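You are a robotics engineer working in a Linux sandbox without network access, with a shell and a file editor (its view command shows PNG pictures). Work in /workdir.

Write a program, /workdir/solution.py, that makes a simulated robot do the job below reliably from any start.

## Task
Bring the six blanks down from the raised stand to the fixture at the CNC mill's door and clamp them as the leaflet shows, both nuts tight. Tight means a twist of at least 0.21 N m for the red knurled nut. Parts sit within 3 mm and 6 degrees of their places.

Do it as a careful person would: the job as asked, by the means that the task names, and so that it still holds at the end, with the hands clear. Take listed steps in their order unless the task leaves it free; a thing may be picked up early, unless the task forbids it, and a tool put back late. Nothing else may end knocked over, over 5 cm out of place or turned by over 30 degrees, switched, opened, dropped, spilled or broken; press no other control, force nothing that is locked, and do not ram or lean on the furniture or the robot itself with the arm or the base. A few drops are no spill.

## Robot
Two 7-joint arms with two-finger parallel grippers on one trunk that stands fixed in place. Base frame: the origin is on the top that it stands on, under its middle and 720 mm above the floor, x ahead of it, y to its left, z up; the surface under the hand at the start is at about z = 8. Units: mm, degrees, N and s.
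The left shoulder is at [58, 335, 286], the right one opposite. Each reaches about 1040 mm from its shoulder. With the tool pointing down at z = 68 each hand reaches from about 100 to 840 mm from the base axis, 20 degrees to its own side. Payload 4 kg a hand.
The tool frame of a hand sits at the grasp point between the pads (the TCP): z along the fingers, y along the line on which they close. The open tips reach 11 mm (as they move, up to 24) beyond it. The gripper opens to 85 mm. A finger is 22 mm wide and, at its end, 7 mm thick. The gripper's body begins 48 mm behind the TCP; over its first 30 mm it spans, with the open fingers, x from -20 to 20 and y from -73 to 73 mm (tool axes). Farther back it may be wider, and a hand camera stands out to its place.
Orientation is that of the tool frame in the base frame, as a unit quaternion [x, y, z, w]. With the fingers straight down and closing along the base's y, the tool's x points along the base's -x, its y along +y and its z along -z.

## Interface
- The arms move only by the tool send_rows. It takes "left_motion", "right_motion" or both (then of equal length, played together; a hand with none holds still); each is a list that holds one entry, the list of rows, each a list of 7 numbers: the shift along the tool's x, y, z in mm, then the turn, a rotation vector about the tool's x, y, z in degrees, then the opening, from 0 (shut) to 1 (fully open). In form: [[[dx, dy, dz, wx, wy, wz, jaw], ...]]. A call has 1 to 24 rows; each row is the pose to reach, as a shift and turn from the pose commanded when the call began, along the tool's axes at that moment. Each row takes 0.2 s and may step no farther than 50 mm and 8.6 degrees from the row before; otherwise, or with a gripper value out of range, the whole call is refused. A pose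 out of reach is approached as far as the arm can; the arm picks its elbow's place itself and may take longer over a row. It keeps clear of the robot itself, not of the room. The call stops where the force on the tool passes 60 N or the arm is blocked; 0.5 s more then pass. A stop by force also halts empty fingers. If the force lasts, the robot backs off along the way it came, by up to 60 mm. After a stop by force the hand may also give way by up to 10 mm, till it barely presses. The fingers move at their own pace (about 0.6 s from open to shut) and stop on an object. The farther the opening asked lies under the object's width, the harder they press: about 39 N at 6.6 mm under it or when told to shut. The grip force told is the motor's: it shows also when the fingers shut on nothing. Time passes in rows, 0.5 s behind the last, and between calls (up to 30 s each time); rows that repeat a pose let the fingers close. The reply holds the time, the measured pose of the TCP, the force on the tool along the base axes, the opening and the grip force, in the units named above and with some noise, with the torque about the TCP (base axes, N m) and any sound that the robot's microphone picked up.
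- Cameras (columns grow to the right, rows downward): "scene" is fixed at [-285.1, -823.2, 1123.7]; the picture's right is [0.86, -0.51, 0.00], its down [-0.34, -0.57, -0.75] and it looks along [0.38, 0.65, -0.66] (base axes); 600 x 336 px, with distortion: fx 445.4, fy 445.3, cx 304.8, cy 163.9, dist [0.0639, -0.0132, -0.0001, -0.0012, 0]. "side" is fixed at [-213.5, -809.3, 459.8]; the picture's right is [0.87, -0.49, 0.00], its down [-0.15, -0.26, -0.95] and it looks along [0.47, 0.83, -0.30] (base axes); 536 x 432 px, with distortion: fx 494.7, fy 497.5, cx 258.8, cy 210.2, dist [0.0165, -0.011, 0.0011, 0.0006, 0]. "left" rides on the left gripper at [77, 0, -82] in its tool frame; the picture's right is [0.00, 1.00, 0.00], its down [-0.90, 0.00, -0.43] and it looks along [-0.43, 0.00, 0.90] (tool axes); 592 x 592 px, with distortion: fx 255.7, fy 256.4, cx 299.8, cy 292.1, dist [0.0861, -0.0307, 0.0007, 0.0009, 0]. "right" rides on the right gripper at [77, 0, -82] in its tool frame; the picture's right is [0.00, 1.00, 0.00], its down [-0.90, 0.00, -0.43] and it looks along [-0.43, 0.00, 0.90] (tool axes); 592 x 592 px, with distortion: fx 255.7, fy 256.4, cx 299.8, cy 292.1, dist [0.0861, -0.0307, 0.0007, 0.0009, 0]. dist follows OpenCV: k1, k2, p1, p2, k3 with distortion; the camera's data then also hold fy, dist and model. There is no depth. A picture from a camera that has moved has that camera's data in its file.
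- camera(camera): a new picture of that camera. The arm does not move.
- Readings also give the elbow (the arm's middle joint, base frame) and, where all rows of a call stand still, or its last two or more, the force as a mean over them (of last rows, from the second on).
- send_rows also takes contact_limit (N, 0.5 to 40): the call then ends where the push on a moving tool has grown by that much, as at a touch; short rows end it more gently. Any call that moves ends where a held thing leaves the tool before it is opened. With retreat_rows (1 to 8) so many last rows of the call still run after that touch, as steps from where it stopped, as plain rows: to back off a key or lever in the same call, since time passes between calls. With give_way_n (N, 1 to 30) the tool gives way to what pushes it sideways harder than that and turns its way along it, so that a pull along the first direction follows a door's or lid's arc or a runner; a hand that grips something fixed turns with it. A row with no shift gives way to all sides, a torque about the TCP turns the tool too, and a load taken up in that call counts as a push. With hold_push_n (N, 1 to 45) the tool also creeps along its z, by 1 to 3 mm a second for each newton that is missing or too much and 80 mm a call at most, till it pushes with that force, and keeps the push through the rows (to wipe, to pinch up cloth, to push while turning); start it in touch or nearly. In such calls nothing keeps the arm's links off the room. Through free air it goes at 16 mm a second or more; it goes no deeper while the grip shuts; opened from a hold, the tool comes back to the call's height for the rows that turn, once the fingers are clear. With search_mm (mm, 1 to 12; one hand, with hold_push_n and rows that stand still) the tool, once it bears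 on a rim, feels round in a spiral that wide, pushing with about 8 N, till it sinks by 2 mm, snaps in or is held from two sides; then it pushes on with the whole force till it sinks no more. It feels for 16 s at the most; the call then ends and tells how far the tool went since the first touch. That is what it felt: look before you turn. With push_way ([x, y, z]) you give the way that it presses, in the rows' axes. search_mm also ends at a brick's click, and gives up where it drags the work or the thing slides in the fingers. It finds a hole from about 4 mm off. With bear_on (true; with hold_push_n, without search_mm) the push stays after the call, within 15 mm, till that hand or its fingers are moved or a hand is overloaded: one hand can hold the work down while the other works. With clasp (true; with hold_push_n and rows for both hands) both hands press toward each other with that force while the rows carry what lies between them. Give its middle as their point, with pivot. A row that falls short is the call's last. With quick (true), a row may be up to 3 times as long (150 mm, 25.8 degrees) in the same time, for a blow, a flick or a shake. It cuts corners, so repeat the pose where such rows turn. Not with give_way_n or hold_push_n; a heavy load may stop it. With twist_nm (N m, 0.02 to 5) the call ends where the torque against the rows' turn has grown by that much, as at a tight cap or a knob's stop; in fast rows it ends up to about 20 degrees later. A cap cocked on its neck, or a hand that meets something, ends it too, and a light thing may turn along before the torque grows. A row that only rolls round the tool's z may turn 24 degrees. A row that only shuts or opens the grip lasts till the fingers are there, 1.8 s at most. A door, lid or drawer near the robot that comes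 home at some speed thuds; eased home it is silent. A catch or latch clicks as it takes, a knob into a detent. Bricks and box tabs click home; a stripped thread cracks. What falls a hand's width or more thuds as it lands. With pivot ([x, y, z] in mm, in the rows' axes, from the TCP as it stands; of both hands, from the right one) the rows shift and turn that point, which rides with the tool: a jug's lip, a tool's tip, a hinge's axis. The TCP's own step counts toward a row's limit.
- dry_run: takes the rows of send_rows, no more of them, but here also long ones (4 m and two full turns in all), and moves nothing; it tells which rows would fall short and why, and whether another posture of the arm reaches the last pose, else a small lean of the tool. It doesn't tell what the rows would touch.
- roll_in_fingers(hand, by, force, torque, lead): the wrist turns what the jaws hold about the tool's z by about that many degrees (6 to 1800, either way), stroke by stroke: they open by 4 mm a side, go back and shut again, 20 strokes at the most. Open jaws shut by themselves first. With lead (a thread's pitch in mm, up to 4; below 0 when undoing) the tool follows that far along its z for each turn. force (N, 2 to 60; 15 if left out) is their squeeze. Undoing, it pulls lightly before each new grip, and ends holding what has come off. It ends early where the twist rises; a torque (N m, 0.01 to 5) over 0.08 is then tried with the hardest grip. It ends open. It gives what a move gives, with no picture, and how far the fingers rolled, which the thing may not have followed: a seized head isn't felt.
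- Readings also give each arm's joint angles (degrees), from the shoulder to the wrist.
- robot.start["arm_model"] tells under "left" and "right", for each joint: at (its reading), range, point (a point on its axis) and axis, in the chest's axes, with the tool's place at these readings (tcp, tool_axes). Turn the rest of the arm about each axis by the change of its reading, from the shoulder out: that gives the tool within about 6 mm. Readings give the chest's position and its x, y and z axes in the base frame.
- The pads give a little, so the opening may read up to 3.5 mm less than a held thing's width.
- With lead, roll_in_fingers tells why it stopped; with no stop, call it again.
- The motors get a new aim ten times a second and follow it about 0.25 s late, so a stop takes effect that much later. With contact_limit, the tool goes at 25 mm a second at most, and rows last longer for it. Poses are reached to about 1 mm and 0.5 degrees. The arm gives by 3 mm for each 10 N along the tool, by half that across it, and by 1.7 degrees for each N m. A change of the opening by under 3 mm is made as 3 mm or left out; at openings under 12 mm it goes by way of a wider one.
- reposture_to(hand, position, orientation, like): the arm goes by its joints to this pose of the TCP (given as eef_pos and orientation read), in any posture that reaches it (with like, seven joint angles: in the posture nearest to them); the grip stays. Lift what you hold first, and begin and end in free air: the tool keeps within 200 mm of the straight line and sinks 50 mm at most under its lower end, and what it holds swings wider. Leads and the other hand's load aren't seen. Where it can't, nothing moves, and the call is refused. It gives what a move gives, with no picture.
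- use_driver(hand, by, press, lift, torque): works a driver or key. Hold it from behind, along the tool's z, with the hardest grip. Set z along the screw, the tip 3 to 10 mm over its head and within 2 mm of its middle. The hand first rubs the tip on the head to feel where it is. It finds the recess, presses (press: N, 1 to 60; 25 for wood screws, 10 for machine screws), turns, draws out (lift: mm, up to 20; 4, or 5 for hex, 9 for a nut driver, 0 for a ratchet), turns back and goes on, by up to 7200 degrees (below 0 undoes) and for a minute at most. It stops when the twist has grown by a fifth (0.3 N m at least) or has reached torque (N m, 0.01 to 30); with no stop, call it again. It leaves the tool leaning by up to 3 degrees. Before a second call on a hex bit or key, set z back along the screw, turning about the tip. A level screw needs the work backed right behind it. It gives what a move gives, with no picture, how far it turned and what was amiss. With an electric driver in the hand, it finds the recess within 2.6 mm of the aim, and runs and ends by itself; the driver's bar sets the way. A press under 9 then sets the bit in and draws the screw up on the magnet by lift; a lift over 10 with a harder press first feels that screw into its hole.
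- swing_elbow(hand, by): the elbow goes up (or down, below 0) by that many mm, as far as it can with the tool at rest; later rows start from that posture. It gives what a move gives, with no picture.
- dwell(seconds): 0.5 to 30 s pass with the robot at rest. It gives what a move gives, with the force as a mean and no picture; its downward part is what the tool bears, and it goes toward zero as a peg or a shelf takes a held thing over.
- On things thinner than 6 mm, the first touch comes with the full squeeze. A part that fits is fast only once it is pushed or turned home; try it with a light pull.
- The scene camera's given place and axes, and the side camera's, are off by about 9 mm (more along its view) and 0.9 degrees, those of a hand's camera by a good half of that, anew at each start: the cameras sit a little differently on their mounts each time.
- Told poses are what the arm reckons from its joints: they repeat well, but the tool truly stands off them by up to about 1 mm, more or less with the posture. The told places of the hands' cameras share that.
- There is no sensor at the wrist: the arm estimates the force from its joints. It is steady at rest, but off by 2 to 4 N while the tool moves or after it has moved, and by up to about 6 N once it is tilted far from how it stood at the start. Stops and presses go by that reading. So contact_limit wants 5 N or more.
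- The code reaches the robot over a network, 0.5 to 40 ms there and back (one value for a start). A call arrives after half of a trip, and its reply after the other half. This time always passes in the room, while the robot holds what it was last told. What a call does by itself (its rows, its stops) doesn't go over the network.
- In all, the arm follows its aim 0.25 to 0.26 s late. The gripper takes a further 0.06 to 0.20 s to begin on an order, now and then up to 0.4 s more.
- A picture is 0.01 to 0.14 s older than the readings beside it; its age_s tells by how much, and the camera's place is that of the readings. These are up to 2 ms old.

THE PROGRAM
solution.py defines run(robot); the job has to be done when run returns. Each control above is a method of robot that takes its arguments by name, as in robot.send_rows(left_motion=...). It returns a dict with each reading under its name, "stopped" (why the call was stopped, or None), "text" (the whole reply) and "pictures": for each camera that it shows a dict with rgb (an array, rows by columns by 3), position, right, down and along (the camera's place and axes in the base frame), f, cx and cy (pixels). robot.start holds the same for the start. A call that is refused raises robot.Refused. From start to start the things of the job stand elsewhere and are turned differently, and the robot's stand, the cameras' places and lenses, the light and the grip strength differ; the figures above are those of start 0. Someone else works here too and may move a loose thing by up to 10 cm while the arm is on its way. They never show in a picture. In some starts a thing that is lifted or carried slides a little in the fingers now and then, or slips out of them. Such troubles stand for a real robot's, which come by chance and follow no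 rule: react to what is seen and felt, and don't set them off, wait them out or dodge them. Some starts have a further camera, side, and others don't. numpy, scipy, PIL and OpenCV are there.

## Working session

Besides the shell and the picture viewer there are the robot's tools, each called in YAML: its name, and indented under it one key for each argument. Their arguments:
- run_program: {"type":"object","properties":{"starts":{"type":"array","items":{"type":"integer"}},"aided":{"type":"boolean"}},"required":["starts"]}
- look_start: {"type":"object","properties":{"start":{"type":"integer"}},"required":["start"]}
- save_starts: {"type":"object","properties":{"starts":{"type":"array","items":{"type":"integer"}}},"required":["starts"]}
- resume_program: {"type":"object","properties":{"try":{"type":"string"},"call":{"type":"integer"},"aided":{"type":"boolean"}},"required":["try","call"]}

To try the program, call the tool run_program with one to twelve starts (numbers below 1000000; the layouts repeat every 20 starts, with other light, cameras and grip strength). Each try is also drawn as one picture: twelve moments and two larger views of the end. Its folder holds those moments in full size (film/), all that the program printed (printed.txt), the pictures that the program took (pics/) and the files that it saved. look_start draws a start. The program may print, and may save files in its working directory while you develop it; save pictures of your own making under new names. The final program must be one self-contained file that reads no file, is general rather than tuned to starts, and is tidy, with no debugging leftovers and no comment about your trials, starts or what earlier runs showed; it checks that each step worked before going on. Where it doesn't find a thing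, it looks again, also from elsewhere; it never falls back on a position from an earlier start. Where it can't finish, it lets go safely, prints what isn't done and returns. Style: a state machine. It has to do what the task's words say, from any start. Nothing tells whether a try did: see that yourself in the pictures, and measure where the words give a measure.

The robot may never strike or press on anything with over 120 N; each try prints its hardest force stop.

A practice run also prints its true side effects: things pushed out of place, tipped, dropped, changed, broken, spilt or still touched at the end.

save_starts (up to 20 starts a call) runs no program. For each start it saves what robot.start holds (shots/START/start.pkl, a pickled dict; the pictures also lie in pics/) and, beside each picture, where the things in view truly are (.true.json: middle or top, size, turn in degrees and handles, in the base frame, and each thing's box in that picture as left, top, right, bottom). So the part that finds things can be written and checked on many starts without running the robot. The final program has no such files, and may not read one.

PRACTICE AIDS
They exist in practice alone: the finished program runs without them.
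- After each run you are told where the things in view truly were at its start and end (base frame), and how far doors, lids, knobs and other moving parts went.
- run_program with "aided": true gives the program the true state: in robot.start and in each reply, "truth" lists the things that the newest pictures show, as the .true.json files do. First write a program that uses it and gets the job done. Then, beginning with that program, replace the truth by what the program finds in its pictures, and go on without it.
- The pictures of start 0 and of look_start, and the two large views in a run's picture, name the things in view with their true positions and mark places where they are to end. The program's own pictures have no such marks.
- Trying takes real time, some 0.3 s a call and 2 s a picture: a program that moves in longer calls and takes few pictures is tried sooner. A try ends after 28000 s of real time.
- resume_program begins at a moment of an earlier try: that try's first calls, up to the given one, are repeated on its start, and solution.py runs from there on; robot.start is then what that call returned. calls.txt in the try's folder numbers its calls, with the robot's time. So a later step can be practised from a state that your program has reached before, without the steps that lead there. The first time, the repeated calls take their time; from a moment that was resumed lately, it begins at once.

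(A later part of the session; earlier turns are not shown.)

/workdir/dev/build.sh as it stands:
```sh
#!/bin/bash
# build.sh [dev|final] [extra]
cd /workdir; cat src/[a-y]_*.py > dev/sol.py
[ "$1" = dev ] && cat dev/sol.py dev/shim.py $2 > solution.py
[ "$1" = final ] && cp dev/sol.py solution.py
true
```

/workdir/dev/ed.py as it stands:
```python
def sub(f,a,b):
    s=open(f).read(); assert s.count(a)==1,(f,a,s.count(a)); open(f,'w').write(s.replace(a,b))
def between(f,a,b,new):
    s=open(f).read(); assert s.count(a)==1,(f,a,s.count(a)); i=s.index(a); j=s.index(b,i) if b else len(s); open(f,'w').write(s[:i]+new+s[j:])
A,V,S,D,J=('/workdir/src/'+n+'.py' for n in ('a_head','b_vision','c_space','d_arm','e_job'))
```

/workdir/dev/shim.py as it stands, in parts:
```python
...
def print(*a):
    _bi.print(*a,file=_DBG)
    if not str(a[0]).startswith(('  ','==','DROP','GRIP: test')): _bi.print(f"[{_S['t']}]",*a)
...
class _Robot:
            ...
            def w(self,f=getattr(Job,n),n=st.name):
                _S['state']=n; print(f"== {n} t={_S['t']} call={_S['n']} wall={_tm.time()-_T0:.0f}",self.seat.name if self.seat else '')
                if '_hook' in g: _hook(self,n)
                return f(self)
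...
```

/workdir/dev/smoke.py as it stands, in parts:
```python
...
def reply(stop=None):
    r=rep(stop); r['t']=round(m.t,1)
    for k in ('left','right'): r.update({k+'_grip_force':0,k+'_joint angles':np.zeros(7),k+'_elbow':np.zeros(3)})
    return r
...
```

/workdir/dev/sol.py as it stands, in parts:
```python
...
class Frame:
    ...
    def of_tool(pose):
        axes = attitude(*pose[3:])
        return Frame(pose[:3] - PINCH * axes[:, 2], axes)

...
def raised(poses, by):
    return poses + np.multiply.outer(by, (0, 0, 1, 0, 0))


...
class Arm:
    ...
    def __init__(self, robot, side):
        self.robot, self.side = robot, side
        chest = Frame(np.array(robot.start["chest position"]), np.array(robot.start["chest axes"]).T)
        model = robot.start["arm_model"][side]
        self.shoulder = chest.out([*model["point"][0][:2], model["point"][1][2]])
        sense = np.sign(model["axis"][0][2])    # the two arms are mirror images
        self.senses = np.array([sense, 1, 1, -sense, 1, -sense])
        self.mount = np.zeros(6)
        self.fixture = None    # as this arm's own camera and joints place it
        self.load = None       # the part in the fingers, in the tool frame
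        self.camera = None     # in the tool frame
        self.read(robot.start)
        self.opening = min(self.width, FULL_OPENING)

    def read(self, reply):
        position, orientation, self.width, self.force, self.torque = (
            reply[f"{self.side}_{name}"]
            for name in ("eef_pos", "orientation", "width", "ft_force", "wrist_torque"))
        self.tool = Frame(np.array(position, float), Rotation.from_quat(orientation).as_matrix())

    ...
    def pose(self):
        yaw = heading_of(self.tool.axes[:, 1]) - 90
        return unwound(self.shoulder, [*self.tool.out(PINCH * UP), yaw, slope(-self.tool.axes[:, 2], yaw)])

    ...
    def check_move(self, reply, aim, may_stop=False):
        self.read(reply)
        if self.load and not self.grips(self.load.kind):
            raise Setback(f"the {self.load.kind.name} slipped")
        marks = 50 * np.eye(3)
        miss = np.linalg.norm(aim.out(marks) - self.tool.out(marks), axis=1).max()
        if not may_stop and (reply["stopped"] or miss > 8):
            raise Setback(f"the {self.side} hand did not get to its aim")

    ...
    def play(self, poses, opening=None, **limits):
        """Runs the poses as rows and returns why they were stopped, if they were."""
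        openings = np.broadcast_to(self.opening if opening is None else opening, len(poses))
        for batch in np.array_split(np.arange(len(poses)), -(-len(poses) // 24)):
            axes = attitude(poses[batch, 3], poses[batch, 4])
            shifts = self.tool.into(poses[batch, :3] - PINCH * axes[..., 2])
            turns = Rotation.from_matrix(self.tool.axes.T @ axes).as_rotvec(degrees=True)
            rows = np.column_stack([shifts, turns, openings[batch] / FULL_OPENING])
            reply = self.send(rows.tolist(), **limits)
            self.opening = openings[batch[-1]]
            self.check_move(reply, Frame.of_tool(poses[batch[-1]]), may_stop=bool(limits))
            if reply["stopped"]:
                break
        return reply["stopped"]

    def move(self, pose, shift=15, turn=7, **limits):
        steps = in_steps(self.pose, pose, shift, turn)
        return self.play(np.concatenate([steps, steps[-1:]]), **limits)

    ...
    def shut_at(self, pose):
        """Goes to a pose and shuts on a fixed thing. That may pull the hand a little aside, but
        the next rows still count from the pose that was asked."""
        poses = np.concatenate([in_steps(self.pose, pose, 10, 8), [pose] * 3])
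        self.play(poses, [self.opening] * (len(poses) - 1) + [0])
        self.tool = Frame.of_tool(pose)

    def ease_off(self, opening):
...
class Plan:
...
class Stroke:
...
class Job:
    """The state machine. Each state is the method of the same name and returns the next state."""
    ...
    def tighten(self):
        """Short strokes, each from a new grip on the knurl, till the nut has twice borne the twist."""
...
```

```bash
cd /workdir && awk '/^== TIGHTEN/{n++} n==1' runs/026_start103/debug.txt | head -24 | cut -c1-170; grep -B8 -m1 "^== TIGHTEN" runs/026_start103/debug.txt | cut -c1-200; echo; grep -h -B2 -A1 "^== RELEASE.*nut" runs/02*/debug.txt | grep "^  " | sed 's/ w.*//' | tr -d '[]' | paste - - | awk '{printf "%s %.1f %.1f %.1f; ", $2, $10-$3, $11-$4, $12-$5-60}'
```

```text
== TIGHTEN t=759.4 call=405 wall=1133 knurled nut over the steel blanks
  760.5 l [215.7 415.  128.2 -18.2  10. ] w37.2 g0.1 F[ 1.1  0.6 -1.3] Tz0.03 q[   1    5   20  140    6   44 -147] el7  
  762.8 l [214.4 415.8 128.4  10.4  10. ] w29.2 g22.5 F[ 2.5 -4.4  0.1] Tz0.21 q[  -2    6   25  138    0   45 -163] el13  
  764.4 l [214.7 415.7 128.4   5.7   9.9] w29.5 g22.4 F[ 1.4 -3.6 -0.6] Tz0.39 q[  -2    6   24  139    1   45 -160] el12 {'twist_nm': 0.75} 
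  765.5 l [214.6 417.  128.4   5.1   9.9] w37.5 g0.2 F[ 0.7 -1.2 -1.1] Tz0.04 q[  -2    6   24  139    1   45 -160] el12  
  767.0 l [214.1 415.9 127.4   4.1  10.2] w29.5 g23.3 F[ 1.4 -3.9 -0.5] Tz0.05 q[  -1    6   24  139    2   45 -160] el13  
  768.1 l [214.5 415.8 127.2  -0.5  10.1] w30.0 g23.3 F[ 3.9 -4.8 -0.6] Tz0.33 q[  -1    6   23  139    2   45 -157] el11 {'twist_nm': 0.75} 
  769.7 l [214.5 415.7 127.2  -0.5  10.1] w38.0 g0.0 F[ 2.  -0.5 -0.7] Tz0.09 q[  -1    6   23  139    2   45 -157] el11  
  771.4 l [214.  415.6 128.4  -2.5  10.1] w30.0 g22.9 F[  3.  -10.   -0.7] Tz0.26 q[  -1    6   23  139    3   45 -156] el10  
  772.6 l [213.9 415.6 128.3  -6.9  10. ] w30.0 g22.3 F[  2.1 -10.   -0.7] Tz0.12 q[   0    5   22  139    4   44 -154] el9 {'twist_nm': 0.75} 
  774.1 l [213.9 415.5 128.2  -6.9  10. ] w38.0 g0.1 F[ 0.7 -1.4 -0.6] Tz0.12 q[   0    5   22  139    4   44 -154] el9  
  775.8 l [213.1 415.8 128.5  -8.5  10.1] w30.0 g22.8 F[  1.7 -12.8   0.5] Tz0.27 q[  -1    5   22  139    4   45 -152] el9  
  777.0 l [213.8 415.5 128.4 -13.3   9.9] w29.5 g22.4 F[  3.1 -13.    2.8] Tz0.32 q[   0    5   21  140    5   44 -149] el7 {'twist_nm': 0.75} 
  778.5 l [213.8 415.4 128.3 -13.5   9.9] w37.5 g0.1 F[ 0.9  0.6 -0.6] Tz0.23 q[   0    5   21  140    5   44 -149] el7  
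  780.0 l [212.7 415.9 127.2 -14.1  10.4] w29.5 g23.0 F[ -1.7 -15.4   2. ] Tz0.24 q[   0    5   21  140    6   44 -149] el8  
  781.2 l [213.5 415.7 127.1 -18.4  10.3] w28.8 g23.2 F[  0.6 -18.5   0.6] Tz0.47 q[   0    5   20  140    6   43 -146] el7 {'twist_nm': 0.75} 
  782.7 l [213.5 415.6 127.  -18.5  10.3] w37.2 g0.0 F[ 0.1 -0.6 -0.7] Tz0.25 q[   0    5   20  140    6   43 -147] el7  
  784.5 l [212.7 415.8 128.4 -20.4  10.1] w29.2 g22.8 F[ -0.9 -22.3   2.2] Tz0.38 q[   0    4   20  140    7   44 -145] el5  
  785.6 l [213.  415.7 128.3 -25.   10.1] w29.5 g22.7 F[ -2.  -23.2   0.6] Tz0.46 q[   1    4   20  141    8   43 -142] el5 {'twist_nm': 0.75} 
  787.1 l [212.9 415.6 128.3 -24.8  10.1] w37.5 g0.0 F[ 0.  -1.1 -1.6] Tz0.17 q[   1    4   20  141    8   43 -143] el5  
  788.7 l [211.3 416.8 128.  -26.3  10.3] w29.5 g23.2 F[ -7.1 -22.3   2.4] Tz0.24 q[   1    4   20  141    8   43 -141] el5  
  789.8 l [211.6 416.8 127.8 -31.4   9.9] w30.0 g22.5 F[ -3.8 -22.    3.2] Tz0.29 q[   1    4   19  142    9   42 -138] el3 {'twist_nm': 0.75} 
  791.4 l [211.5 416.6 127.7 -31.4   9.9] w38.0 g0.1 F[ 1.3 -0.1  0.2] Tz0.15 q[   1    4   19  142    9   42 -138] el3  
The knurled nut over the steel blanks bears 0.29 N m.
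  748.4 l [214.4 416.  127.8  10.3   9.8] w30.0 g23.4 F[ 1.5 -5.5  1.7] Tz0.01 q[  -2    6   25  139    0   45 -163] el13  
  749.5 l [215.1 415.6 127.7  -3.2   9.7] w28.8 g22.4 F[ 1.  -1.7 -0.3] Tz-0.07 q[  -2    6   23  139    3   44 -155] el10 {'twist_nm': 0.3} ['stopped in row 3 (left hand): the torque grew by the amou
  751.0 l [215.  415.9 127.5  -3.1   9.8] w37.2 g0.0 F[-0.2 -2.3 -0.9] Tz0.03 q[  -1    6   22  139    3   44 -156] el9  
  753.0 l [214.1 416.  128.5  10.   10. ] w30.0 g23.1 F[ 2.1 -3.3 -1.7] Tz-0.09 q[  -2    6   25  138    0   46 -163] el13  
  754.2 l [215.7 415.3 128.4  -5.3   9.6] w28.8 g22.2 F[-0.6 -0.3 -0.8] Tz0.1 q[  -1    5   22  139    4   44 -154] el9 {'twist_nm': 0.3} ['stopped in row 3 (left hand): the torque grew by the amount 
  755.6 l [215.8 415.3 128.4  -5.3   9.6] w37.2 g0.1 F[-0.2  0.  -1.8] Tz0.23 q[  -1    5   22  139    4   44 -154] el9  
  757.8 l [214.6 416.1 128.8  10.4  10.3] w30.0 g23.0 F[ 1.4 -4.8 -1.2] Tz0.16 q[  -2    6   25  138    0   46 -163] el14  
  759.4 l [215.7 415.  128.2 -18.2  10. ] w28.8 g23.3 F[ 0.8  0.4 -0.7] Tz-0.16 q[   1    5   20  140    7   44 -147] el6 {'twist_nm': 0.3} ['stopped in row 5 (left hand): the torque grew by the amoun
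== TIGHTEN t=759.4 call=405 wall=1133 knurled nut over the steel blanks

r 0.2 -0.2 0.4; l 0.4 0.8 -66.0; l 3.2 6.8 -52.1; l 0.5 0.1 -60.3; r 0.0 0.2 -0.1; r -0.2 -0.3 0.2; r -0.2 0.4 0.2; r -0.6 0.0 0.2; r 0.8 0.6 -69.5; r -3.3 194.5 39.9; r 0.3 130.6 -120.1; r -0.3 -131.5 -120.2; r -0.9 131.9 -119.7; r 1.2 -131.6 -120.7; r 0.4 32.6 -119.6; r -0.7 -133.2 -119.8; r -0.1 184.1 -119.6; r -0.2 -131.4 -118.9; r 0.8 131.6 -120.5; r 2.6 -132.1 -119.7; r 1.0 182.7 -120.0; r -0.1 -131.6 -119.4; r -5.2 -290.5 -225.0; r 0.0 0.0 -60.0; r 1.4 -0.3 -65.3; r -2.0 326.0 54.8; r 1.1 -132.5 -120.0; r -1.0 233.8 -120.2; r -0.1 -132.7 -119.4; r 1.3 130.8 -120.7; r -0.5 -131.7 -119.9; r -0.4 134.8 -120.2; l -5.6 -6.7 -120.6; l -4.8 -7.3 -119.6; l -3.5 -7.5 -119.9; l -3.3 -139.7 -120.5; r -1.7 84.7 -118.9; r 0.2 -132.2 -120.1; r 2.2 82.1 -120.1; r 0.5 -132.1 -120.1; r -1.1 231.0 -119.5; r 0.8 -131.6 -120.6; r -212.0 -281.9 -248.0; 
```

```bash
cd /workdir && cat > dev/n2.py <<'EOF'
import re,sys,glob,numpy as np
for f in sorted(sum((glob.glob(f'runs/{a}*/debug.txt') for a in sys.argv[1:]),[])):
    out=[];cur=None
    for l in open(f):
        if l.startswith('=='):
            cur=[l.split()[1],'',[]] if l.split()[1] in('RUN_DOWN','TIGHTEN') else None
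            if cur: out.append(cur)
        m=re.match(r'  [\d.]+ ([lr]) \[(.*?)\] w([\d.]+) g([\d.]+) F\[(.*?)\]',l)
        if m and cur and 'twist_nm' in l:
            F=np.array(m[5].split(),float); cur[1]=m[1]; cur[2].append([np.hypot(*F[:2]),F[2]])
    print(f[5:18],' | '.join(f"{c[0][0]}{c[1]} n{len(c[2])} xy{np.max(c[2],0)[0]:.0f} z{np.min(c[2],0)[1]:.0f}..{np.max(c[2],0)[1]:.0f}" for c in out if c[2]))
EOF
python dev/n2.py 013 020 023 026; awk '/^== RUN_DOWN/{n++} n==1' runs/026_start103/debug.txt | sed -n 8,26p | cut -c1-150; grep -h -o "stopped in row[^']*" runs/026_start103/calls.txt runs/026_start103/printed.txt | sort | uniq -c | head
```

```text
013_start34/d 
013_start36/d 
013_start37/d 
013_start38/d 
013_start39/d 
013_start40/d 
013_start44/d 
013_start47/d 
020_start20/d 
020_start21/d 
020_start25/d 
020_start27/d 
020_start29/d 
020_start33/d 
020_start34/d 
020_start37/d 
023_start103/ Rr n37 xy6 z-2..2 | Tr n7 xy4 z-1..-0 | Rr n16 xy4 z-1..2 | Tr n13 xy1 z-2..0
023_start104/ Rr n16 xy4 z-1..2 | Tr n7 xy4 z-0..2 | Rr n16 xy4 z-0..2 | Tr n7 xy3 z-0..2
023_start105/ Rr n23 xy6 z-3..2 | Tr n7 xy3 z0..4 | Rr n16 xy4 z-1..2 | Tr n7 xy3 z-1..1
023_start107/ Rr n24 xy8 z-0..3 | Tr n7 xy5 z-2..2 | Rr n17 xy6 z-1..4 | Tr n7 xy4 z0..2
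023_start108/ Rr n39 xy5 z-2..2 | Tr n7 xy2 z-1..1 | Rr n16 xy5 z-1..2 | Tr n13 xy3 z-1..1
023_start111/ Rr n16 xy7 z-2..2 | Tr n7 xy4 z0..2 | Rr n17 xy6 z-0..3 | Tr n7 xy4 z0..3
023_start16/d Rr n39 xy4 z-2..4 | Tr n7 xy2 z-1..2 | Rr n18 xy5 z-1..2 | Tr n7 xy3 z-1..2
023_start54/d Rr n42 xy7 z-3..2 | Tr n7 xy5 z-0..3 | Rr n19 xy10 z0..3 | Tr n7 xy4 z0..2
026_start103/ Rl n50 xy12 z-3..1 | Tl n7 xy23 z-1..3 | Rl n4 xy5 z-1..0 | Tl n7 xy25 z-1..4 | Rl n2 xy2 z-0..0 | Tl n7 xy26 z-2..2 | Rl n4 xy4 z-1..0 | Tl n7 xy26 z-2..3 | Rr n16 xy11 z-2..0 | Tr n13 xy4 z-1..2
026_start107/ Rr n25 xy6 z-1..3 | Tr n7 xy6 z-0..2 | Rr n16 xy6 z-0..3 | Tr n7 xy5 z-2..3
026_start111/ Rr n17 xy14 z-1..2 | Tr n7 xy4 z-1..2 | Rr n19 xy7 z-0..2 | Tr n7 xy4 z-0..2
026_start54/d Rr n42 xy7 z-3..3 | Tr n7 xy5 z0..2 | Rr n15 xy4 z-1..3 | Tr n7 xy5 z0..4
  449.4 l [214.6 414.6 127.8 -34.9  10. ] w28.8 g22.3 F[ 1.6 -8.   1.3] Tz0.27 q[ -14    4    1  141   11   42 -138] el5 {'twist_nm': 0.3} 
  450.7 l [214.8 417.  127.8 -35.   10.1] w38.0 g0.0 F[ 2.2 -0.2 -0.1] Tz0.12 q[ -14    4    2  141   12   42 -138] el5  
  453.6 l [214.5 416.1 127.9   9.8   9.9] w30.0 g23.4 F[ 1.2 -4.2 -0.4] Tz0.08 q[ -17    6    9  138    2   45 -166] el1  
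  455.6 l [214.4 414.8 127.7 -35.    9.9] w30.0 g23.9 F[-0.3 -8.2  0. ] Tz0.03 q[ -13    4    3  141   11   42 -138] el4 {'twist_nm': 0.3} 
  457.0 l [214.5 416.4 127.9 -35.3   9.7] w37.5 g0.1 F[ 0.1 -1.1 -1.4] Tz-0.06 q[ -13    3    3  142   12   42 -138] el5  
  459.8 l [214.4 415.9 128.2  10.4  10.4] w28.8 g23.0 F[ 0.9 -5.2 -0.2] Tz0.13 q[ -16    6   10  138    2   46 -166] el3  
  461.7 l [214.2 414.9 128.  -34.6  10.2] w28.8 g23.1 F[-1.1 -8.6  0.2] Tz0.14 q[ -12    4    4  141   11   42 -139] el4 {'twist_nm': 0.3} 
  463.2 l [215.  416.9 128.1 -34.7  10.2] w38.0 g0.0 F[-1.1 -0.9 -0.5] Tz0.15 q[ -12    4    4  141   11   42 -139] el4  
  465.9 l [214.3 416.1 127.9  10.3  10.2] w30.0 g23.2 F[ 0.8 -5.2  1.1] Tz0.02 q[ -15    6   11  138    2   46 -165] el3  
  467.8 l [214.2 414.9 128.  -34.8   9.7] w30.0 g22.9 F[  3.4 -10.1  -2.2] Tz0.18 q[ -11    4    5  141   10   42 -137] el4 {'twist_nm': 0.3} 
  469.1 l [213.9 416.8 127.8 -34.9   9.8] w37.5 g0.1 F[ 0.5 -0.3 -0.6] Tz0.09 q[ -11    3    5  142   11   42 -138] el3  
  471.7 l [215.  416.1 128.2  10.1   9.8] w28.8 g22.7 F[ 1.2 -4.2 -0.9] Tz0.11 q[ -14    6   12  138    2   45 -166] el4  
  474.0 l [214.9 414.4 128.2 -35.   10.2] w28.8 g23.0 F[  3.  -11.2  -0.2] Tz0.14 q[ -10    4    5  141   11   42 -138] el3 {'twist_nm': 0.3} 
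  475.4 l [214.9 417.6 128.  -35.   10.1] w38.0 g0.0 F[ 0.9 -1.1 -0.1] Tz0.16 q[ -10    4    6  141   11   42 -138] el3  
  477.9 l [214.7 416.2 127.7  10.1   9.7] w30.0 g22.4 F[ 0.3 -2.4 -0.1] Tz0.13 q[ -13    6   13  138    2   45 -166] el4  
  480.3 l [214.5 414.9 127.6 -34.8   9.8] w30.0 g22.9 F[ 3.1 -7.5 -0.7] Tz0.02 q[  -9    3    6  142   11   42 -138] el2 {'twist_nm': 0.3} 
  482.1 l [214.3 416.5 127.4 -34.8   9.9] w37.5 g0.1 F[1.1 0.1 0. ] Tz-0.01 q[  -9    4    7  142   11   42 -138] el3  
  484.9 l [214.2 415.9 128.4  10.   10.3] w28.8 g22.8 F[ 0.7 -6.3 -1.9] Tz0.05 q[ -12    6   14  138    2   46 -165] el5  
  487.2 l [214.  415.1 128.  -35.   10.2] w28.8 g22.4 F[-0.1 -9.5  0.8] Tz0.07 q[  -8    4    7  141   11   42 -138] el2 {'twist_nm': 0.3} 
```

```bash
cd /workdir && cat > dev/e32.py <<'EOF'
from ed import *
sub(D,'''        self.read(robot.start)
''','''        self.read(robot.start)
        self.commanded = self.tool
''')
sub(D,'''        self.read(reply)
        if self.load and''','''        self.read(reply)
        self.commanded = self.tool if reply["stopped"] else aim
        if self.load and''')
sub(D,'''        the next rows still count from the pose that was asked."""''','''        the next rows still count from the commanded pose."""''')
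sub(D,'''        self.tool = Frame.of_tool(pose)
''','''        self.tool = self.commanded
''')
sub(D,'''        self.opening = opening
        return held''','''        self.tool, self.opening = self.commanded, opening
        return held''')
EOF
cd dev && python e32.py && cd .. && bash dev/build.sh dev && cd dev && python smoke.py 3 2>&1 | tail -3; cat n1.py; grep -n "^== RUN_DOWN\|^== TIGHTEN" ../runs/026_start103/debug.txt; ls *.py | tr '\n' ' '
```

```text
[595.4] The knurled nut over the steel blanks bears 0.30 N m.
[807.3] The knurled nut over the brass blanks bears 0.30 N m.
[822.1] The fixture is loaded and both nuts are tight.
import re,glob,sys,numpy as np
pat=re.compile(r'^\s+([\d.]+) ([lr]) \[([^\]]*)\] w([\d.]+) g([-\d.]+) F\[([^\]]*)\] Tz([-\d.]+)(.*)')
for f in sorted(sum([glob.glob(f'runs/{a}*/debug.txt') for a in sys.argv[1:]],[])):
    state=None; prev=None; out=[]; total=0
    for l in open(f):
        if l.startswith('=='):
            state=l.split()[1]
            if state=='START_THREAD': total=0; out=[]
            if state=='TIGHTEN': out.append(f'| T@{total:.0f}:')
            if state=='RUN_DOWN': out.append('R')
            if state=='RELEASE' and out: print(f.split('/')[1],prev[1],f'lean{prev[2][4]:.0f} g{g:.0f}',' '.join(out)); out=[]
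            continue
        m=pat.match(l)
        if not m: continue
        cur=(float(m[1]),m[2],np.array(m[3].split(),float),float(m[4]),float(m[5]),float(m[7]),m[8])
        if prev and state in('START_THREAD','RUN_DOWN','TIGHTEN'):
            d=(prev[2][3]-cur[2][3]+10)%360-10
            if state=='START_THREAD' and cur[4]>5: total+=d
            if 'twist_nm' in cur[6]:
                total+=d; g=cur[4]
                if state=='RUN_DOWN' and 'stopped' in cur[6]: out.append(f'{total:.0f}({d:.0f})')
            if state=='TIGHTEN' and 'twist_nm' in prev[6]: out.append(f'{100*(prev[5]-cur[5]):.0f}')
        prev=cur
361:== RUN_DOWN t=423.3 call=251 wall=632 knurled nut over the steel blanks
516:== TIGHTEN t=759.4 call=405 wall=1133 knurled nut over the steel blanks
548:== RUN_DOWN t=794.3 call=430 wall=1196 knurled nut over the steel blanks
563:== TIGHTEN t=817.4 call=444 wall=1232 knurled nut over the steel blanks
595:== RUN_DOWN t=852.2 call=469 wall=1288 knurled nut over the steel blanks
604:== TIGHTEN t=864.9 call=477 wall=1303 knurled nut over the steel blanks
636:== RUN_DOWN t=899.7 call=502 wall=1369 knurled nut over the steel blanks
651:== TIGHTEN t=924.6 call=516 wall=1406 knurled nut over the steel blanks
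717:== RUN_DOWN t=1009.9 call=569 wall=1542 knurled nut over the brass blanks
768:== TIGHTEN t=1187.3 call=619 wall=1821 knurled nut over the brass blanks
a1.py a2.py base.py c1.py c2.py c3.py d1.py d2.py d3.py d4.py d5.py d6.py d7.py d8.py e1.py e11.py e12.py e13.py e14.py e15.py e16.py e17.py e18.py e19.py e2.py e3.py e30.py e31.py e32.py e4.py e5.py e6.py ed.py ex1.py ex2.py ex3.py ex4.py ex5.py ex6.py ex7.py ex8.py f1.py f2.py f3.py f4.py f5.py f6.py f7.py f8.py geo1.py geo2.py h9.py k1.py k2.py k3.py k4.py k5.py k6.py k7.py lg.py mock.py mont.py n1.py n2.py shim.py smoke.py sol.py t1.py t2.py t3.py t4.py t5.py t6.py t7.py util.py x_base.py x_drop.py x_rep.py x_slip.py x_tip.py 
```

```bash
cd /workdir && cat > dev/x_tight.py <<'EOF'

def _run(robot):
    j=Job(robot); j.arm=a=j.arms[0]; a.opening=0
    for s in j.seats[:8]: s.done=s.filled=True
    j.stroke=Stroke(0,a,np.array([214.6,416.6,128,a.pose[3]+28.2,10.]),45); j.plan=Plan(0,a,None,None,None)
    j.tighten(); j.tighten(); a.move(raised(a.pose,60))
EOF
bash dev/build.sh dev dev/x_tight.py
```

```text
(no output)
```

resume_program:
  try: "026_start103"
  call: 405
  aided: true

```text
start 103: the program ran to its end; ended at 825 s after 44 calls; force stops 0; side effects: none; picture: runs/027_start103/film.png
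truly, at the start (base frame, mm): steel flange blank middle [204.0, 693.0, 111.0], turned -90.0 degrees; steel flange blank middle [204.0, 557.0, 111.0], turned -90.0 degrees; steel flange blank middle [276.0, 625.0, 111.0], turned -90.0 degrees; brass flange blank middle [204.0, 625.0, 111.0], turned -90.0 degrees; brass flange blank middle [276.0, 693.0, 111.0], turned -90.0 degrees; brass flange blank middle [276.0, 557.0, 111.0], turned -90.0 degrees; bell clamp middle [262.0, 184.0, 20.0], turned 23.0 degrees; bell clamp middle [151.0, 14.0, 20.0], turned -157.0 degrees; red knurled nut middle [79.0, 165.0, 10.0], turned 52.0 degrees; red knurled nut middle [153.0, 104.0, 10.0], turned -88.0 degrees; bench mill door middle [409.0, 648.0, 229.0], slid to 305.0 (shut 0.0, open 305.0); leaflet middle [461.0, -185.0, 133.0], turned -102.0 degrees
truly, at the end (base frame, mm): steel flange blank middle [195.0, 447.0, 78.0], turned -96.0 degrees; steel flange blank middle [249.0, 416.0, 78.0], turned -115.0 degrees; steel flange blank middle [195.0, 385.0, 78.0], turned -155.0 degrees; brass flange blank middle [249.0, 284.0, 78.0], turned -99.0 degrees; brass flange blank middle [195.0, 253.0, 78.0], turned 10.0 degrees; brass flange blank middle [195.0, 315.0, 78.0], turned 40.0 degrees; bell clamp middle [213.0, 417.0, 93.0], turned 69.0 degrees; bell clamp middle [213.0, 285.0, 93.0], turned -126.0 degrees; red knurled nut middle [79.0, 165.0, 10.0], turned 52.0 degrees; red knurled nut middle [213.0, 416.0, 123.0], turned 114.0 degrees; leaflet middle [461.0, -185.0, 133.0], turned -102.0 degrees; bench mill door middle [409.0, 648.0, 229.0], slid to 305.0 (shut 0.0, open 305.0)
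truly, parts that move: bench mill door slides from 0 (shut) to 305 (open) mm: 305 at the start, 305 to 305 on the way, 305 at the end
[790.8] The knurled nut over the steel blanks bears 0.27 N m.
[822.8] The knurled nut over the steel blanks bears 0.24 N m.
```

```bash
cd /workdir; cut -c1-110 runs/027_start103/debug.txt | sed 's/ q\[.*//' | tail -47; python dev/n1.py 026
```

```text
  760.5 l [215.6 414.9 128.2 -18.2  10. ] w37.2 g0.1 F[ 1.1  0.6 -1.3] Tz0.03
  762.8 l [214.9 416.1 128.2  10.2  10. ] w29.2 g23.0 F[ 1.9 -2.7  0. ] Tz0.19
  764.0 l [215.2 416.  128.2   6.    9.8] w29.5 g22.3 F[ 2.1 -4.1 -0.7] Tz0.45
  765.5 l [215.1 416.  128.2   6.1   9.8] w37.5 g0.0 F[-0.1  0.5 -1.2] Tz0.1
  767.2 l [214.6 415.9 128.3   4.3   9.8] w29.5 g23.4 F[ 1.2 -3.4 -0.8] Tz0.16
  768.8 l [214.4 415.8 128.2  -0.5  10.1] w30.0 g22.7 F[ 1.8 -4.1 -0.3] Tz0.42
  769.9 l [214.5 417.  128.4  -1.   10.1] w38.0 g0.1 F[-0.1 -0.5 -0.7] Tz0.15
  771.7 l [214.4 415.8 128.2  -1.7  10.1] w30.0 g22.3 F[ 0.7 -3.9  0.5] Tz0.01
  772.8 l [214.6 415.7 128.1  -6.2   9.8] w30.0 g22.6 F[ 1.2 -4.8  0.7] Tz0.24
  773.9 l [214.4 417.  128.4  -6.8  10. ] w38.0 g0.0 F[ 0.7 -1.6 -0.4] Tz0.06
  775.5 l [214.3 415.6 128.3  -7.8  10. ] w30.0 g22.9 F[ 1.3 -3.9  1.5] Tz-0.1
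  776.6 l [214.  415.6 128.1 -12.5  10.1] w29.5 g22.6 F[-1.5 -2.7  0.5] Tz0.25
  778.1 l [213.9 415.6 128.1 -12.5  10.1] w37.5 g0.0 F[ 0.   1.2 -0.2] Tz0.19
  779.7 l [214.7 415.4 128.2 -13.7  10.1] w29.5 g23.0 F[-0.2 -4.3 -2. ] Tz0.21
  780.8 l [214.2 415.3 127.9 -18.5  10. ] w29.2 g23.1 F[ 0.3 -7.4 -0.4] Tz0.16
  782.4 l [214.2 415.2 127.9 -18.6  10. ] w37.2 g0.1 F[ 0.4 -1.  -0.5] Tz0.08
  783.9 l [213.7 415.4 127.9 -19.5  10.1] w28.8 g22.7 F[ 1.5 -5.8  0.2] Tz0.17
  785.0 l [214.4 415.1 127.9 -23.8   9.9] w29.2 g22.5 F[ 2.  -7.5 -0.9] Tz0.37
  786.6 l [214.4 415.1 127.9 -23.7   9.9] w37.5 g0.1 F[ 2.  -0.3 -1.4] Tz0.14
  788.1 l [213.5 415.6 128.1 -25.6   9.8] w29.5 g23.3 F[-1.4 -7.3  0.6] Tz0.08
  789.2 l [213.5 415.6 127.9 -30.1  10.1] w30.0 g22.4 F[-0.2 -6.3  0.5] Tz0.38
  790.8 l [213.4 415.6 127.9 -30.1  10.1] w38.0 g0.1 F[ 0.9 -0.1 -0.3] Tz0.16
The knurled nut over the steel blanks bears 0.27 N m.
== TIGHTEN t=790.8 call=22 wall=67 knurled nut over the steel blanks
  793.5 l [214.7 416.  128.2  10.3  10.1] w28.8 g23.0 F[ 0.7 -4.5 -0.9] Tz0.29
  794.6 l [215.6 416.1 128.    6.   10. ] w29.2 g22.7 F[ 2.1 -5.8 -1.8] Tz0.31
  796.2 l [215.5 416.2 128.    6.   10. ] w37.5 g0.0 F[-0.7 -1.  -1.6] Tz0.14
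  797.9 l [214.7 415.9 128.    4.3  10. ] w29.5 g23.1 F[ 2.3 -4.6 -1.9] Tz0.26
  799.1 l [215.6 415.8 128.   -0.4   9.9] w30.0 g22.7 F[ 2.6 -5.2 -0.2] Tz0.37
  800.6 l [215.6 415.8 127.9  -0.4   9.9] w38.0 g0.1 F[ 1.3 -0.5 -0.7] Tz0.13
  802.2 l [214.4 415.6 128.3  -1.7  10.2] w30.0 g22.5 F[ 1.4 -4.7 -0.7] Tz0.21
  803.3 l [214.5 415.5 128.1  -6.3  10. ] w30.0 g23.1 F[ 1.1 -5.1 -1.2] Tz0.31
  805.1 l [214.5 415.4 128.1  -6.3  10. ] w38.0 g0.0 F[ 0.5 -0.8 -1.4] Tz0.09
  807.0 l [214.2 415.6 128.1  -7.7  10. ] w30.0 g22.8 F[ 1.2 -5.1  1.1] Tz0.14
  808.1 l [214.7 415.6 128.3 -12.3  10. ] w29.5 g22.4 F[ 2.3 -8.9  0.1] Tz0.17
  809.7 l [214.6 415.5 128.3 -12.4  10. ] w38.0 g0.2 F[ 1.3 -1.2 -0.6] Tz0.01
  811.5 l [214.  415.4 128.3 -13.7  10.2] w29.5 g22.4 F[ 0.  -6.5  0.2] Tz0.19
  812.6 l [214.4 415.2 128.1 -18.6  10. ] w29.2 g22.7 F[ 0.2 -9.1 -0.2] Tz0.25
  814.2 l [214.4 415.1 128.1 -18.7  10. ] w37.2 g0.0 F[ 0.4 -2.7 -0.1] Tz0.06
  815.9 l [214.  415.4 128.1 -19.6  10.1] w29.2 g22.7 F[ 0.1 -8.3 -0.2] Tz0.13
  817.1 l [214.7 415.1 128.2 -24.1   9.7] w29.2 g22.8 F[  0.9 -10.1  -0.5] Tz0.33
  818.6 l [214.6 415.1 128.2 -23.9   9.8] w37.2 g0.1 F[ 0.3 -1.7 -0.9] Tz0.05
  820.1 l [213.5 415.7 128.2 -25.6  10.1] w29.5 g22.8 F[-1.4 -7.5 -0.6] Tz0.17
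  821.3 l [213.6 415.6 128.  -30.1  10. ] w29.5 g22.4 F[ 0.7 -7.  -0.6] Tz0.31
  822.8 l [213.5 415.6 128.  -30.1  10. ] w38.0 g0.1 F[ 1.2 -0.3 -1.3] Tz0.12
The knurled nut over the steel blanks bears 0.24 N m.
  824.6 l [214.9 417.4 188.  -30.6   9.9] w38.0 g0.2 F[ 1.8 -0.5 -2.2] Tz0.17
026_start103 l lean10 g22 R 2171(42) 2185(14) 2200(15) 2229(29) | T@2229: -19 35 24 0 9 22 29 14
026_start103 l lean10 g23 R 2265(3) 2311(1) 2313(2) | T@2313: 9 31 26 21 15 9 40 24
026_start103 l lean10 g23 R 2347(2) 2352(6) | T@2352: 4 18 30 19 17 0 35 22
026_start103 l lean10 g22 R 2420(35) 2469(5) 2475(5) | T@2475: -2 34 10 24 10 9 19 27
026_start103 r lean-0 g23 R 2206(14) 2221(15) | T@2221: -5 9 -1 36 18 15 2 -3 -6 21 20 16 2 8
026_start107 r lean5 g30 R 1265(87) 2197(31) 2199(2) 2203(4) 2210(7) | T@2210: -18 7 22 28 27 25 4 15
026_start107 r lean0 g30 R 2234(41) 2247(14) | T@2247: -27 11 9 35 31 32 22 6
026_start111 r lean-0 g44 R 2191(149) 2196(4) 2203(8) 2212(9) | T@2212: -32 0 33 8 20 29 30 30
026_start111 r lean-0 g44 R 2171(131) 2197(26) 2199(2) 2200(1) 2201(1) 2203(2) | T@2203: -27 43 24 38 28 11 13 36
026_start54 r lean15 g39 R 274(40) 732(38) 1370(39) 1830(40) 1928(39) 2179(10) 2192(14) 2196(3) 2201(5) 2218(17) | T@2218: -13 12 39 11 41 36 49 11
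026_start54 r lean-0 g38 R 2172(130) 2214(42) | T@2214: -13 9 34 37 33 38 34 13
```

```bash
cd /workdir && bash dev/build.sh final && awk 'length>108' solution.py; python -m pyflakes solution.py 2>&1 | head; python - <<'EOF'
import ast,re
s=open('/workdir/solution.py').read(); t=ast.parse(s)
names={n.name for n in ast.walk(t) if isinstance(n,(ast.FunctionDef,ast.ClassDef))}|{x.id for n in t.body if isinstance(n,ast.Assign) for x in ast.walk(n.targets[0]) if isinstance(x,ast.Name)}|{a.asname or a.name for n in t.body if isinstance(n,(ast.Import,ast.ImportFrom)) for a in n.names}
print([n for n in names if len(re.findall(r'\b'+n+r'\b',s))<2])
EOF
cd dev && python smoke.py 0 | tail -2; cat ../src/c_space.py
```

```text
python3.13: No module named pyflakes
['carry', 'locate', 'choose', 'tighten', 'inspect', 'approach', 'start_thread', 'recover', 'finish', 'release', 'run_down', 'check']
The knurled nut over the brass blanks bears 0.30 N m.
The fixture is loaded and both nuts are tight.


# ---------------------------------------------------------------------------------------------
# Room for the arms
# ---------------------------------------------------------------------------------------------

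# Boxes (low corner, high corner) in the fixture's frame, which the mill and its slide share.
SURFACES = [((-2000, -2000, -50), (2000, 2000, 0)),           # bench
            ((-93, -138, 0), (182, 138, 8)),                  # base of the slide
            ((-85, -97, 0), (192, -77, 42)),                  # its runners
            ((-85, 77, 0), (192, 97, 42)),
            ((-67, -133.5, 0), (67, 133.5, PLATE_TOP))]       # fixture plate
MILL = [((199, -302, 0), (700, 515, 505)),                    # housing
        ((187, -195, 0), (250, 515, 32)),                     # door rail
        ((185, 145, 0), (250, 515, 435)),                     # open door
        ((148, 155, 190), (250, 180, 400)),                   # its handle
        ((188, -302, 110), (250, -170, 480)),                 # keypad
        ((164, -268, 154), (250, -204, 218))]                 # emergency stop
MILL_SIDE = -302.0
EASEL_FOOT = 190.0        # the nearest that the leaflet's easel, beside the mill, comes
# Rods (end, end, radius) in the base frame: the robot's camera mast.
MAST = [((0, 0, 0), (0, 0, 52), 48), ((0, 0, 0), (0, 0, 110), 25),
        ((-105, 0, 108), (57, 0, 108), 32), ((-10, 0, 110), (-150, 0, 800), 20)]
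TALLEST_PART = 46.0
UPPER_ARM, FOREARM, HAND = 421.0, 315.0, 309.6
JOINT_RANGES = np.array([(-140, 140), (-60, 110), (22, 143), (-100, 100), (12, 112), (-173, 173)], float)
LEVERS = np.array([5, 6, 7, 4, 5.5, 2])   # about how far a degree of each joint moves the hand
TUCKED = (-20.0, 128.0, 0.0, 72.0)         # the middle joints with the hand hanging near the arm's own axis
ELBOW_STRAY = 30.0        # extra room for an elbow, which wanders while the hand moves straight
POSE_SCALE = np.array([1, 1, 1, 3, 4])    # makes the degrees of a pose comparable with its millimetres
YAWS = np.arange(0.0, 360.0, 5.0)


class Cell:
    """The things that stand fast round the fixture."""

    def __init__(self, fixture, shoulders):
        self.fixture = fixture
        self.surfaces = list(SURFACES)
        self.rods = MAST + [(*fixture.out([(*stud, 0), (*stud, STUD_TOP)]), 4) for stud in STUDS.values()]
        for x, y, z in shoulders:
            self.rods += [((x, y, 0), (x, y, z), 48), ((x, y, z - 55), (x, y, z + 55), 60)]

    def ground(self, points):
        """Height of the surface under each point."""
        flat = self.fixture.into(points)[..., :2]
        return np.max([high[2] * ((flat > low[:2]) & (flat < high[:2])).all(-1)
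                       for low, high in self.surfaces], axis=0)

    def spots(self, eye, middle, reach):
        """A fine grid of the places near `middle` on which a part would be in sight of the eye."""
        x, y = np.mgrid[-reach:reach:2.0, -reach:reach:2.0].reshape(2, -1)
        spots = np.column_stack([x + middle[0], y + middle[1], 0 * x])
        spots = spots[(spots[:, 0] > -60) & (self.fixture.into(spots)[:, 0] < 260)]
        spots[:, 2] = self.ground(spots)
        for level in (PLATE_TOP, STAND_TOP):
            tops = spots + 20 * UP
            passing = tops + (eye - tops) * ((level - tops[:, 2]) / (eye[2] - tops[:, 2]))[:, None]
            spots = spots[(tops[:, 2] > level) | (self.ground(passing) < level)]
        return spots

    def easel(self, parts):
        """Boxes that hold the sloping leaflet, which can only stand behind the parts on the bench."""
        places = [self.fixture.into(part.middle) for part in parts]
        foot = max([EASEL_FOOT] + [x + 45 for x, y, _ in places if y < MILL_SIDE])
        return [((foot + 0.45 * z - nearer, -900, 0), (600, y, z + 70))
                for z in (0, 70, 140, 210) for y, nearer in ((MILL_SIDE, 0), (-450, 60))]

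    def solids(self, parts, rods, cushion=0.0):
        """Everything a hand could meet. A cushion raises the surfaces, for parts not yet seen."""
        surfaces = np.array(self.surfaces, float) + [(0, 0, 0), (0, 0, cushion)]
        drums = [(*part.station(np.array(ends)), r) for part in parts for r, *ends in part.kind.drums]
        boxes = np.concatenate([surfaces, MILL, self.easel(parts)])
        return Solids(self.fixture, boxes, self.rods + drums + rods)


class Solids:
    """Boxes in a given frame and rods in the base frame."""

    def __init__(self, frame, boxes, rods):
        self.frame, self.boxes = frame, boxes
        first, last, self.radii = (np.array(column, float) for column in zip(*rods))
        self.middles, self.axes = (first + last) / 2, unit(last - first)
        self.halves = np.linalg.norm(last - first, axis=1) / 2

    def gap(self, points):
        """Each point's distance from the nearest solid; below zero inside one."""
        flat = points.reshape(-1, 3)
        along = flat @ self.axes.T - (self.middles * self.axes).sum(1)
        across = np.sqrt(np.maximum(cdist(flat, self.middles, "sqeuclidean") - along ** 2, 0))
        gap = self.outside(np.abs(along) - self.halves, across - self.radii).min(1)
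        local = self.frame.into(flat)
        for low, high in self.boxes:
            gap = np.minimum(gap, self.outside(*np.maximum(low - local, local - high).T))
        return gap.reshape(points.shape[:-1])

    @staticmethod
    def outside(*excesses):
        return np.sqrt(sum(np.maximum(e, 0) ** 2 for e in excesses)) + np.minimum(np.max(excesses, 0), 0)


def hand_spheres(opening, load=None):
    """Spheres (x, y, z, radius) in the tool frame that wrap the hand and what it carries."""
    tip, inner, outer, crank = finger_joints(opening)
    quarter = [(x, *(tip + (3.5, -z)), 4.2) for x in (2.5, 7.5) for z in (3.8, 12, 22)]
    quarter += [(4, *(tip + (9, -31)), 9.5), (11, *inner, 11), (6, *outer, 13), (6, *crank, 15)]
    spheres = [(a * x, b * y, z, r) for x, y, z, r in quarter for a in (-1, 1) for b in (-1, 1)]
    spheres += [(0, -16, -72, 26), (0, 16, -72, 26), (-42, 0, -103, 29), (83, 0, -94, 28),
                (55, 0, -120, 24), (62, -30, -152, 25), (62, 30, -152, 25)]
    spheres += [(0, 0, z, 47) for z in (-120, -155, -190, -225)] + [(0, 0, -265, 58), (0, 0, -HAND, 66)]
    if load:
        spheres += [(*load.station(h), r)
                    for r, *ends in load.kind.drums for h in ends if h > load.kind.foot]
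    return np.array(spheres, float)


def joints_for(shoulder, poses):
    """The joint angles of an arm that keeps its elbow straight up, so that its third joint rests."""
    axes = attitude(poses[..., 3], poses[..., 4])
    wrist = poses[..., :3] - (PINCH + HAND) * axes[..., 2] - shoulder
    span, swing = np.linalg.norm(wrist, axis=-1), heading_of(wrist)
    straightness = (span ** 2 - UPPER_ARM ** 2 - FOREARM ** 2) / (2 * UPPER_ARM * FOREARM)
    bend = np.arccos(np.clip(straightness, -1, 1))
    upper = tilt_of(unit(wrist)) - np.angle(UPPER_ARM + FOREARM * np.exp(1j * bend), deg=True)
    lower = upper + np.degrees(bend)
    forearm = [direction(swing, lower + 90), direction(swing + 90, 90), direction(swing, lower)]
    hand = np.stack(forearm, -2) @ axes
    twist, pitch, roll = heading_of(hand[..., 2]), tilt_of(hand[..., 2]), -heading_of(hand[..., 2, :])
    return np.stack([swing, upper, lower - upper, twist, pitch, roll], -1)


def skeleton(shoulder, joints):
    """Elbow, wrist and tool axes at these joint angles."""
    swing, upper, bend, twist, pitch, roll = joints.T
    elbow = shoulder + UPPER_ARM * direction(swing, upper)
    forearm = Rotation.from_euler("ZY", np.stack([swing, upper + bend], -1), degrees=True)
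    hand = Rotation.from_euler("ZYZ", np.stack([twist, pitch, roll + 180], -1), degrees=True)
    return elbow, elbow + forearm.apply(FOREARM * UP), (forearm * hand).as_matrix()


def arm_rods(shoulder, pose):
    """Rods that wrap a whole arm, for the other one to keep clear of."""
    elbow, wrist, axes = skeleton(shoulder, joints_for(shoulder, pose))
    flange, tips = wrist + np.outer((130, HAND + 25), axes[:, 2])
    return [(shoulder, elbow, 80), (elbow, wrist, 70), (wrist, flange, 70), (flange, tips, 105)]


def unwound(shoulder, poses):
    """The same poses with yaws counted from the wrist's stop, so that no way between two crosses it."""
    poses = np.array(poses, float)
    stop = joints_for(shoulder, poses)[..., 0]
    poses[..., 3] = stop + (poses[..., 3] - stop) % 360
    return poses


def in_steps(start, goal, shift, turn):
    """The poses after the start, in steps of at most that shift and that turn."""
    count = max(np.linalg.norm((goal - start)[:3]) / shift, np.linalg.norm((goal - start)[3:]) / turn)
    return np.linspace(start, goal, int(count) + 2)[1:]


def raised(poses, by):
    return poses + np.multiply.outer(by, (0, 0, 1, 0, 0))


def turned(pose, clockwise):
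    return pose - np.array([0, 0, 0, clockwise, 0])


def ranked(poses, costs):
    return poses[np.argsort(costs)[:np.isfinite(costs).sum()]]


def rings(shoulder, point, leans):
    """Hand poses at one point: for each lean, a ring of them over all YAWS."""
    return unwound(shoulder, [(*point, yaw, lean) for lean in leans for yaw in YAWS])


def turning_room(poses, costs):
    """For rings of poses: how far the hand can turn clockwise from each."""
    yaws, able = poses[:, 3].reshape(-1, len(YAWS)), np.isfinite(costs).reshape(-1, len(YAWS))
    room, free = np.zeros(yaws.shape), able.copy()
    for step in range(1, len(YAWS)):
        free &= np.roll(able, step, 1) & (np.roll(yaws, step, 1) < yaws)
        room[free] = YAWS[step]
    return room.ravel()


class Reach:
    """What one arm can do among given solids."""

    def __init__(self, shoulder, solids, opening, load=None):
        self.shoulder, self.solids = shoulder, solids
        self.spheres = hand_spheres(opening, load)

    def gaps(self, joints):
        """For each posture, how far each sphere of hand and arm is from the solids."""
        elbow, wrist, axes = skeleton(self.shoulder, joints)
        hand = wrist[:, None] + np.einsum("nij,sj->nsi", axes, self.spheres[:, :3] + HAND * UP)
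        links = [(end + share * (elbow - end), 62 + ELBOW_STRAY * share)
                 for end, shares in ((wrist, (0.2, 0.4, 0.6, 0.8, 1)), (self.shoulder, (0.45, 0.65, 0.85)))
                 for share in shares]
        points, radii = zip(*links)
        centres = np.concatenate([hand, np.stack(points, 1)], 1)
        return self.solids.gap(centres) - np.append(self.spheres[:, 3], radii)

    def strain(self, poses, lifts=(0,)):
        """How awkward each pose is, with the straight way up from it: infinite if it won't do."""
        column = joints_for(self.shoulder, np.stack([raised(poses, lift) for lift in lifts]))
        play = np.minimum(column - JOINT_RANGES[:, 0], (JOINT_RANGES[:, 1] - column) * (1, 1, 2, 1, 1, 1))
        wrist_radius = np.sin(np.radians(column[..., 1:3].cumsum(-1))) @ (UPPER_ARM, FOREARM)
        play = np.minimum(play.min(-1), (wrist_radius - 70) / 3).min(0)
        strain = np.where(play > 0, np.exp(-np.abs(play) / 8), np.inf)
        for level in column:
            able = np.isfinite(strain)
            if able.any():
                gap = self.gaps(level[able]).min(1)
                strain[able] += np.where(gap > 0, np.exp(-np.abs(gap) / 8) * 2 / len(lifts), np.inf)
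        return strain

    def stopovers(self, start, goal, dice):
        """Postures that a route may pass: over and beside its ends, tucked in, and near these."""
        near_ends = [(*end[:2] + aside, max(end[2] + 20, z), *end[3:])
                     for aside in ((70, 0), (-70, 0), (0, 70), (0, -70), (0, 0))
                     for z in (0, 205, 260) for end in (start, goal)]
        near_ends = joints_for(self.shoulder, np.array(near_ends))
        high = np.linspace(*near_ends[-2:], 5)
        tucked = np.array([(swing, *TUCKED, roll) for swing, *_, roll in high])
        planned = np.unique(np.concatenate([near_ends, high, tucked, (high + tucked) / 2]), axis=0)
        scattered = dice.choice(planned, 24) + dice.normal(0, 35 / LEVERS, (24, 6))
        return np.concatenate([planned, scattered]).clip(*JOINT_RANGES.T)

    def route(self, start, goal, dice):
        """Postures that lead clear from start to goal, or None: a roadmap, checked as it is needed."""
        ends = joints_for(self.shoulder, np.array([start, goal]))
        nodes = np.concatenate([ends, self.stopovers(start, goal, dice)])
        end_gaps = np.minimum(self.gaps(ends) - 2, 4)

        def passable(joints):
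            away = cdist(joints * LEVERS, ends * LEVERS)[..., None]
            return (self.gaps(joints) > np.minimum((end_gaps + 0.08 * away).min(1), 18)).all(1)

        @cache
        def blocked(a, b):
            way = np.linspace(nodes[a], nodes[b], int(lengths[a, b] / 10))
            return not (passable(way[2::5]).all() and passable(way).all())

        nodes = nodes[passable(nodes)]
        lengths = cdist(nodes * LEVERS, nodes * LEVERS) + 40
        while True:
            distances, onward = dijkstra(lengths, indices=1, return_predecessors=True)
            if np.isinf(distances[0]):
                return None
            path = [0]
            while path[-1] != 1:
                path.append(onward[path[-1]])
            cuts = [leg for leg in itertools.pairwise(path) if blocked(*leg)]
            if not cuts:
                return nodes[path]
            for a, b in cuts:
                lengths[a, b] = lengths[b, a] = np.inf
```

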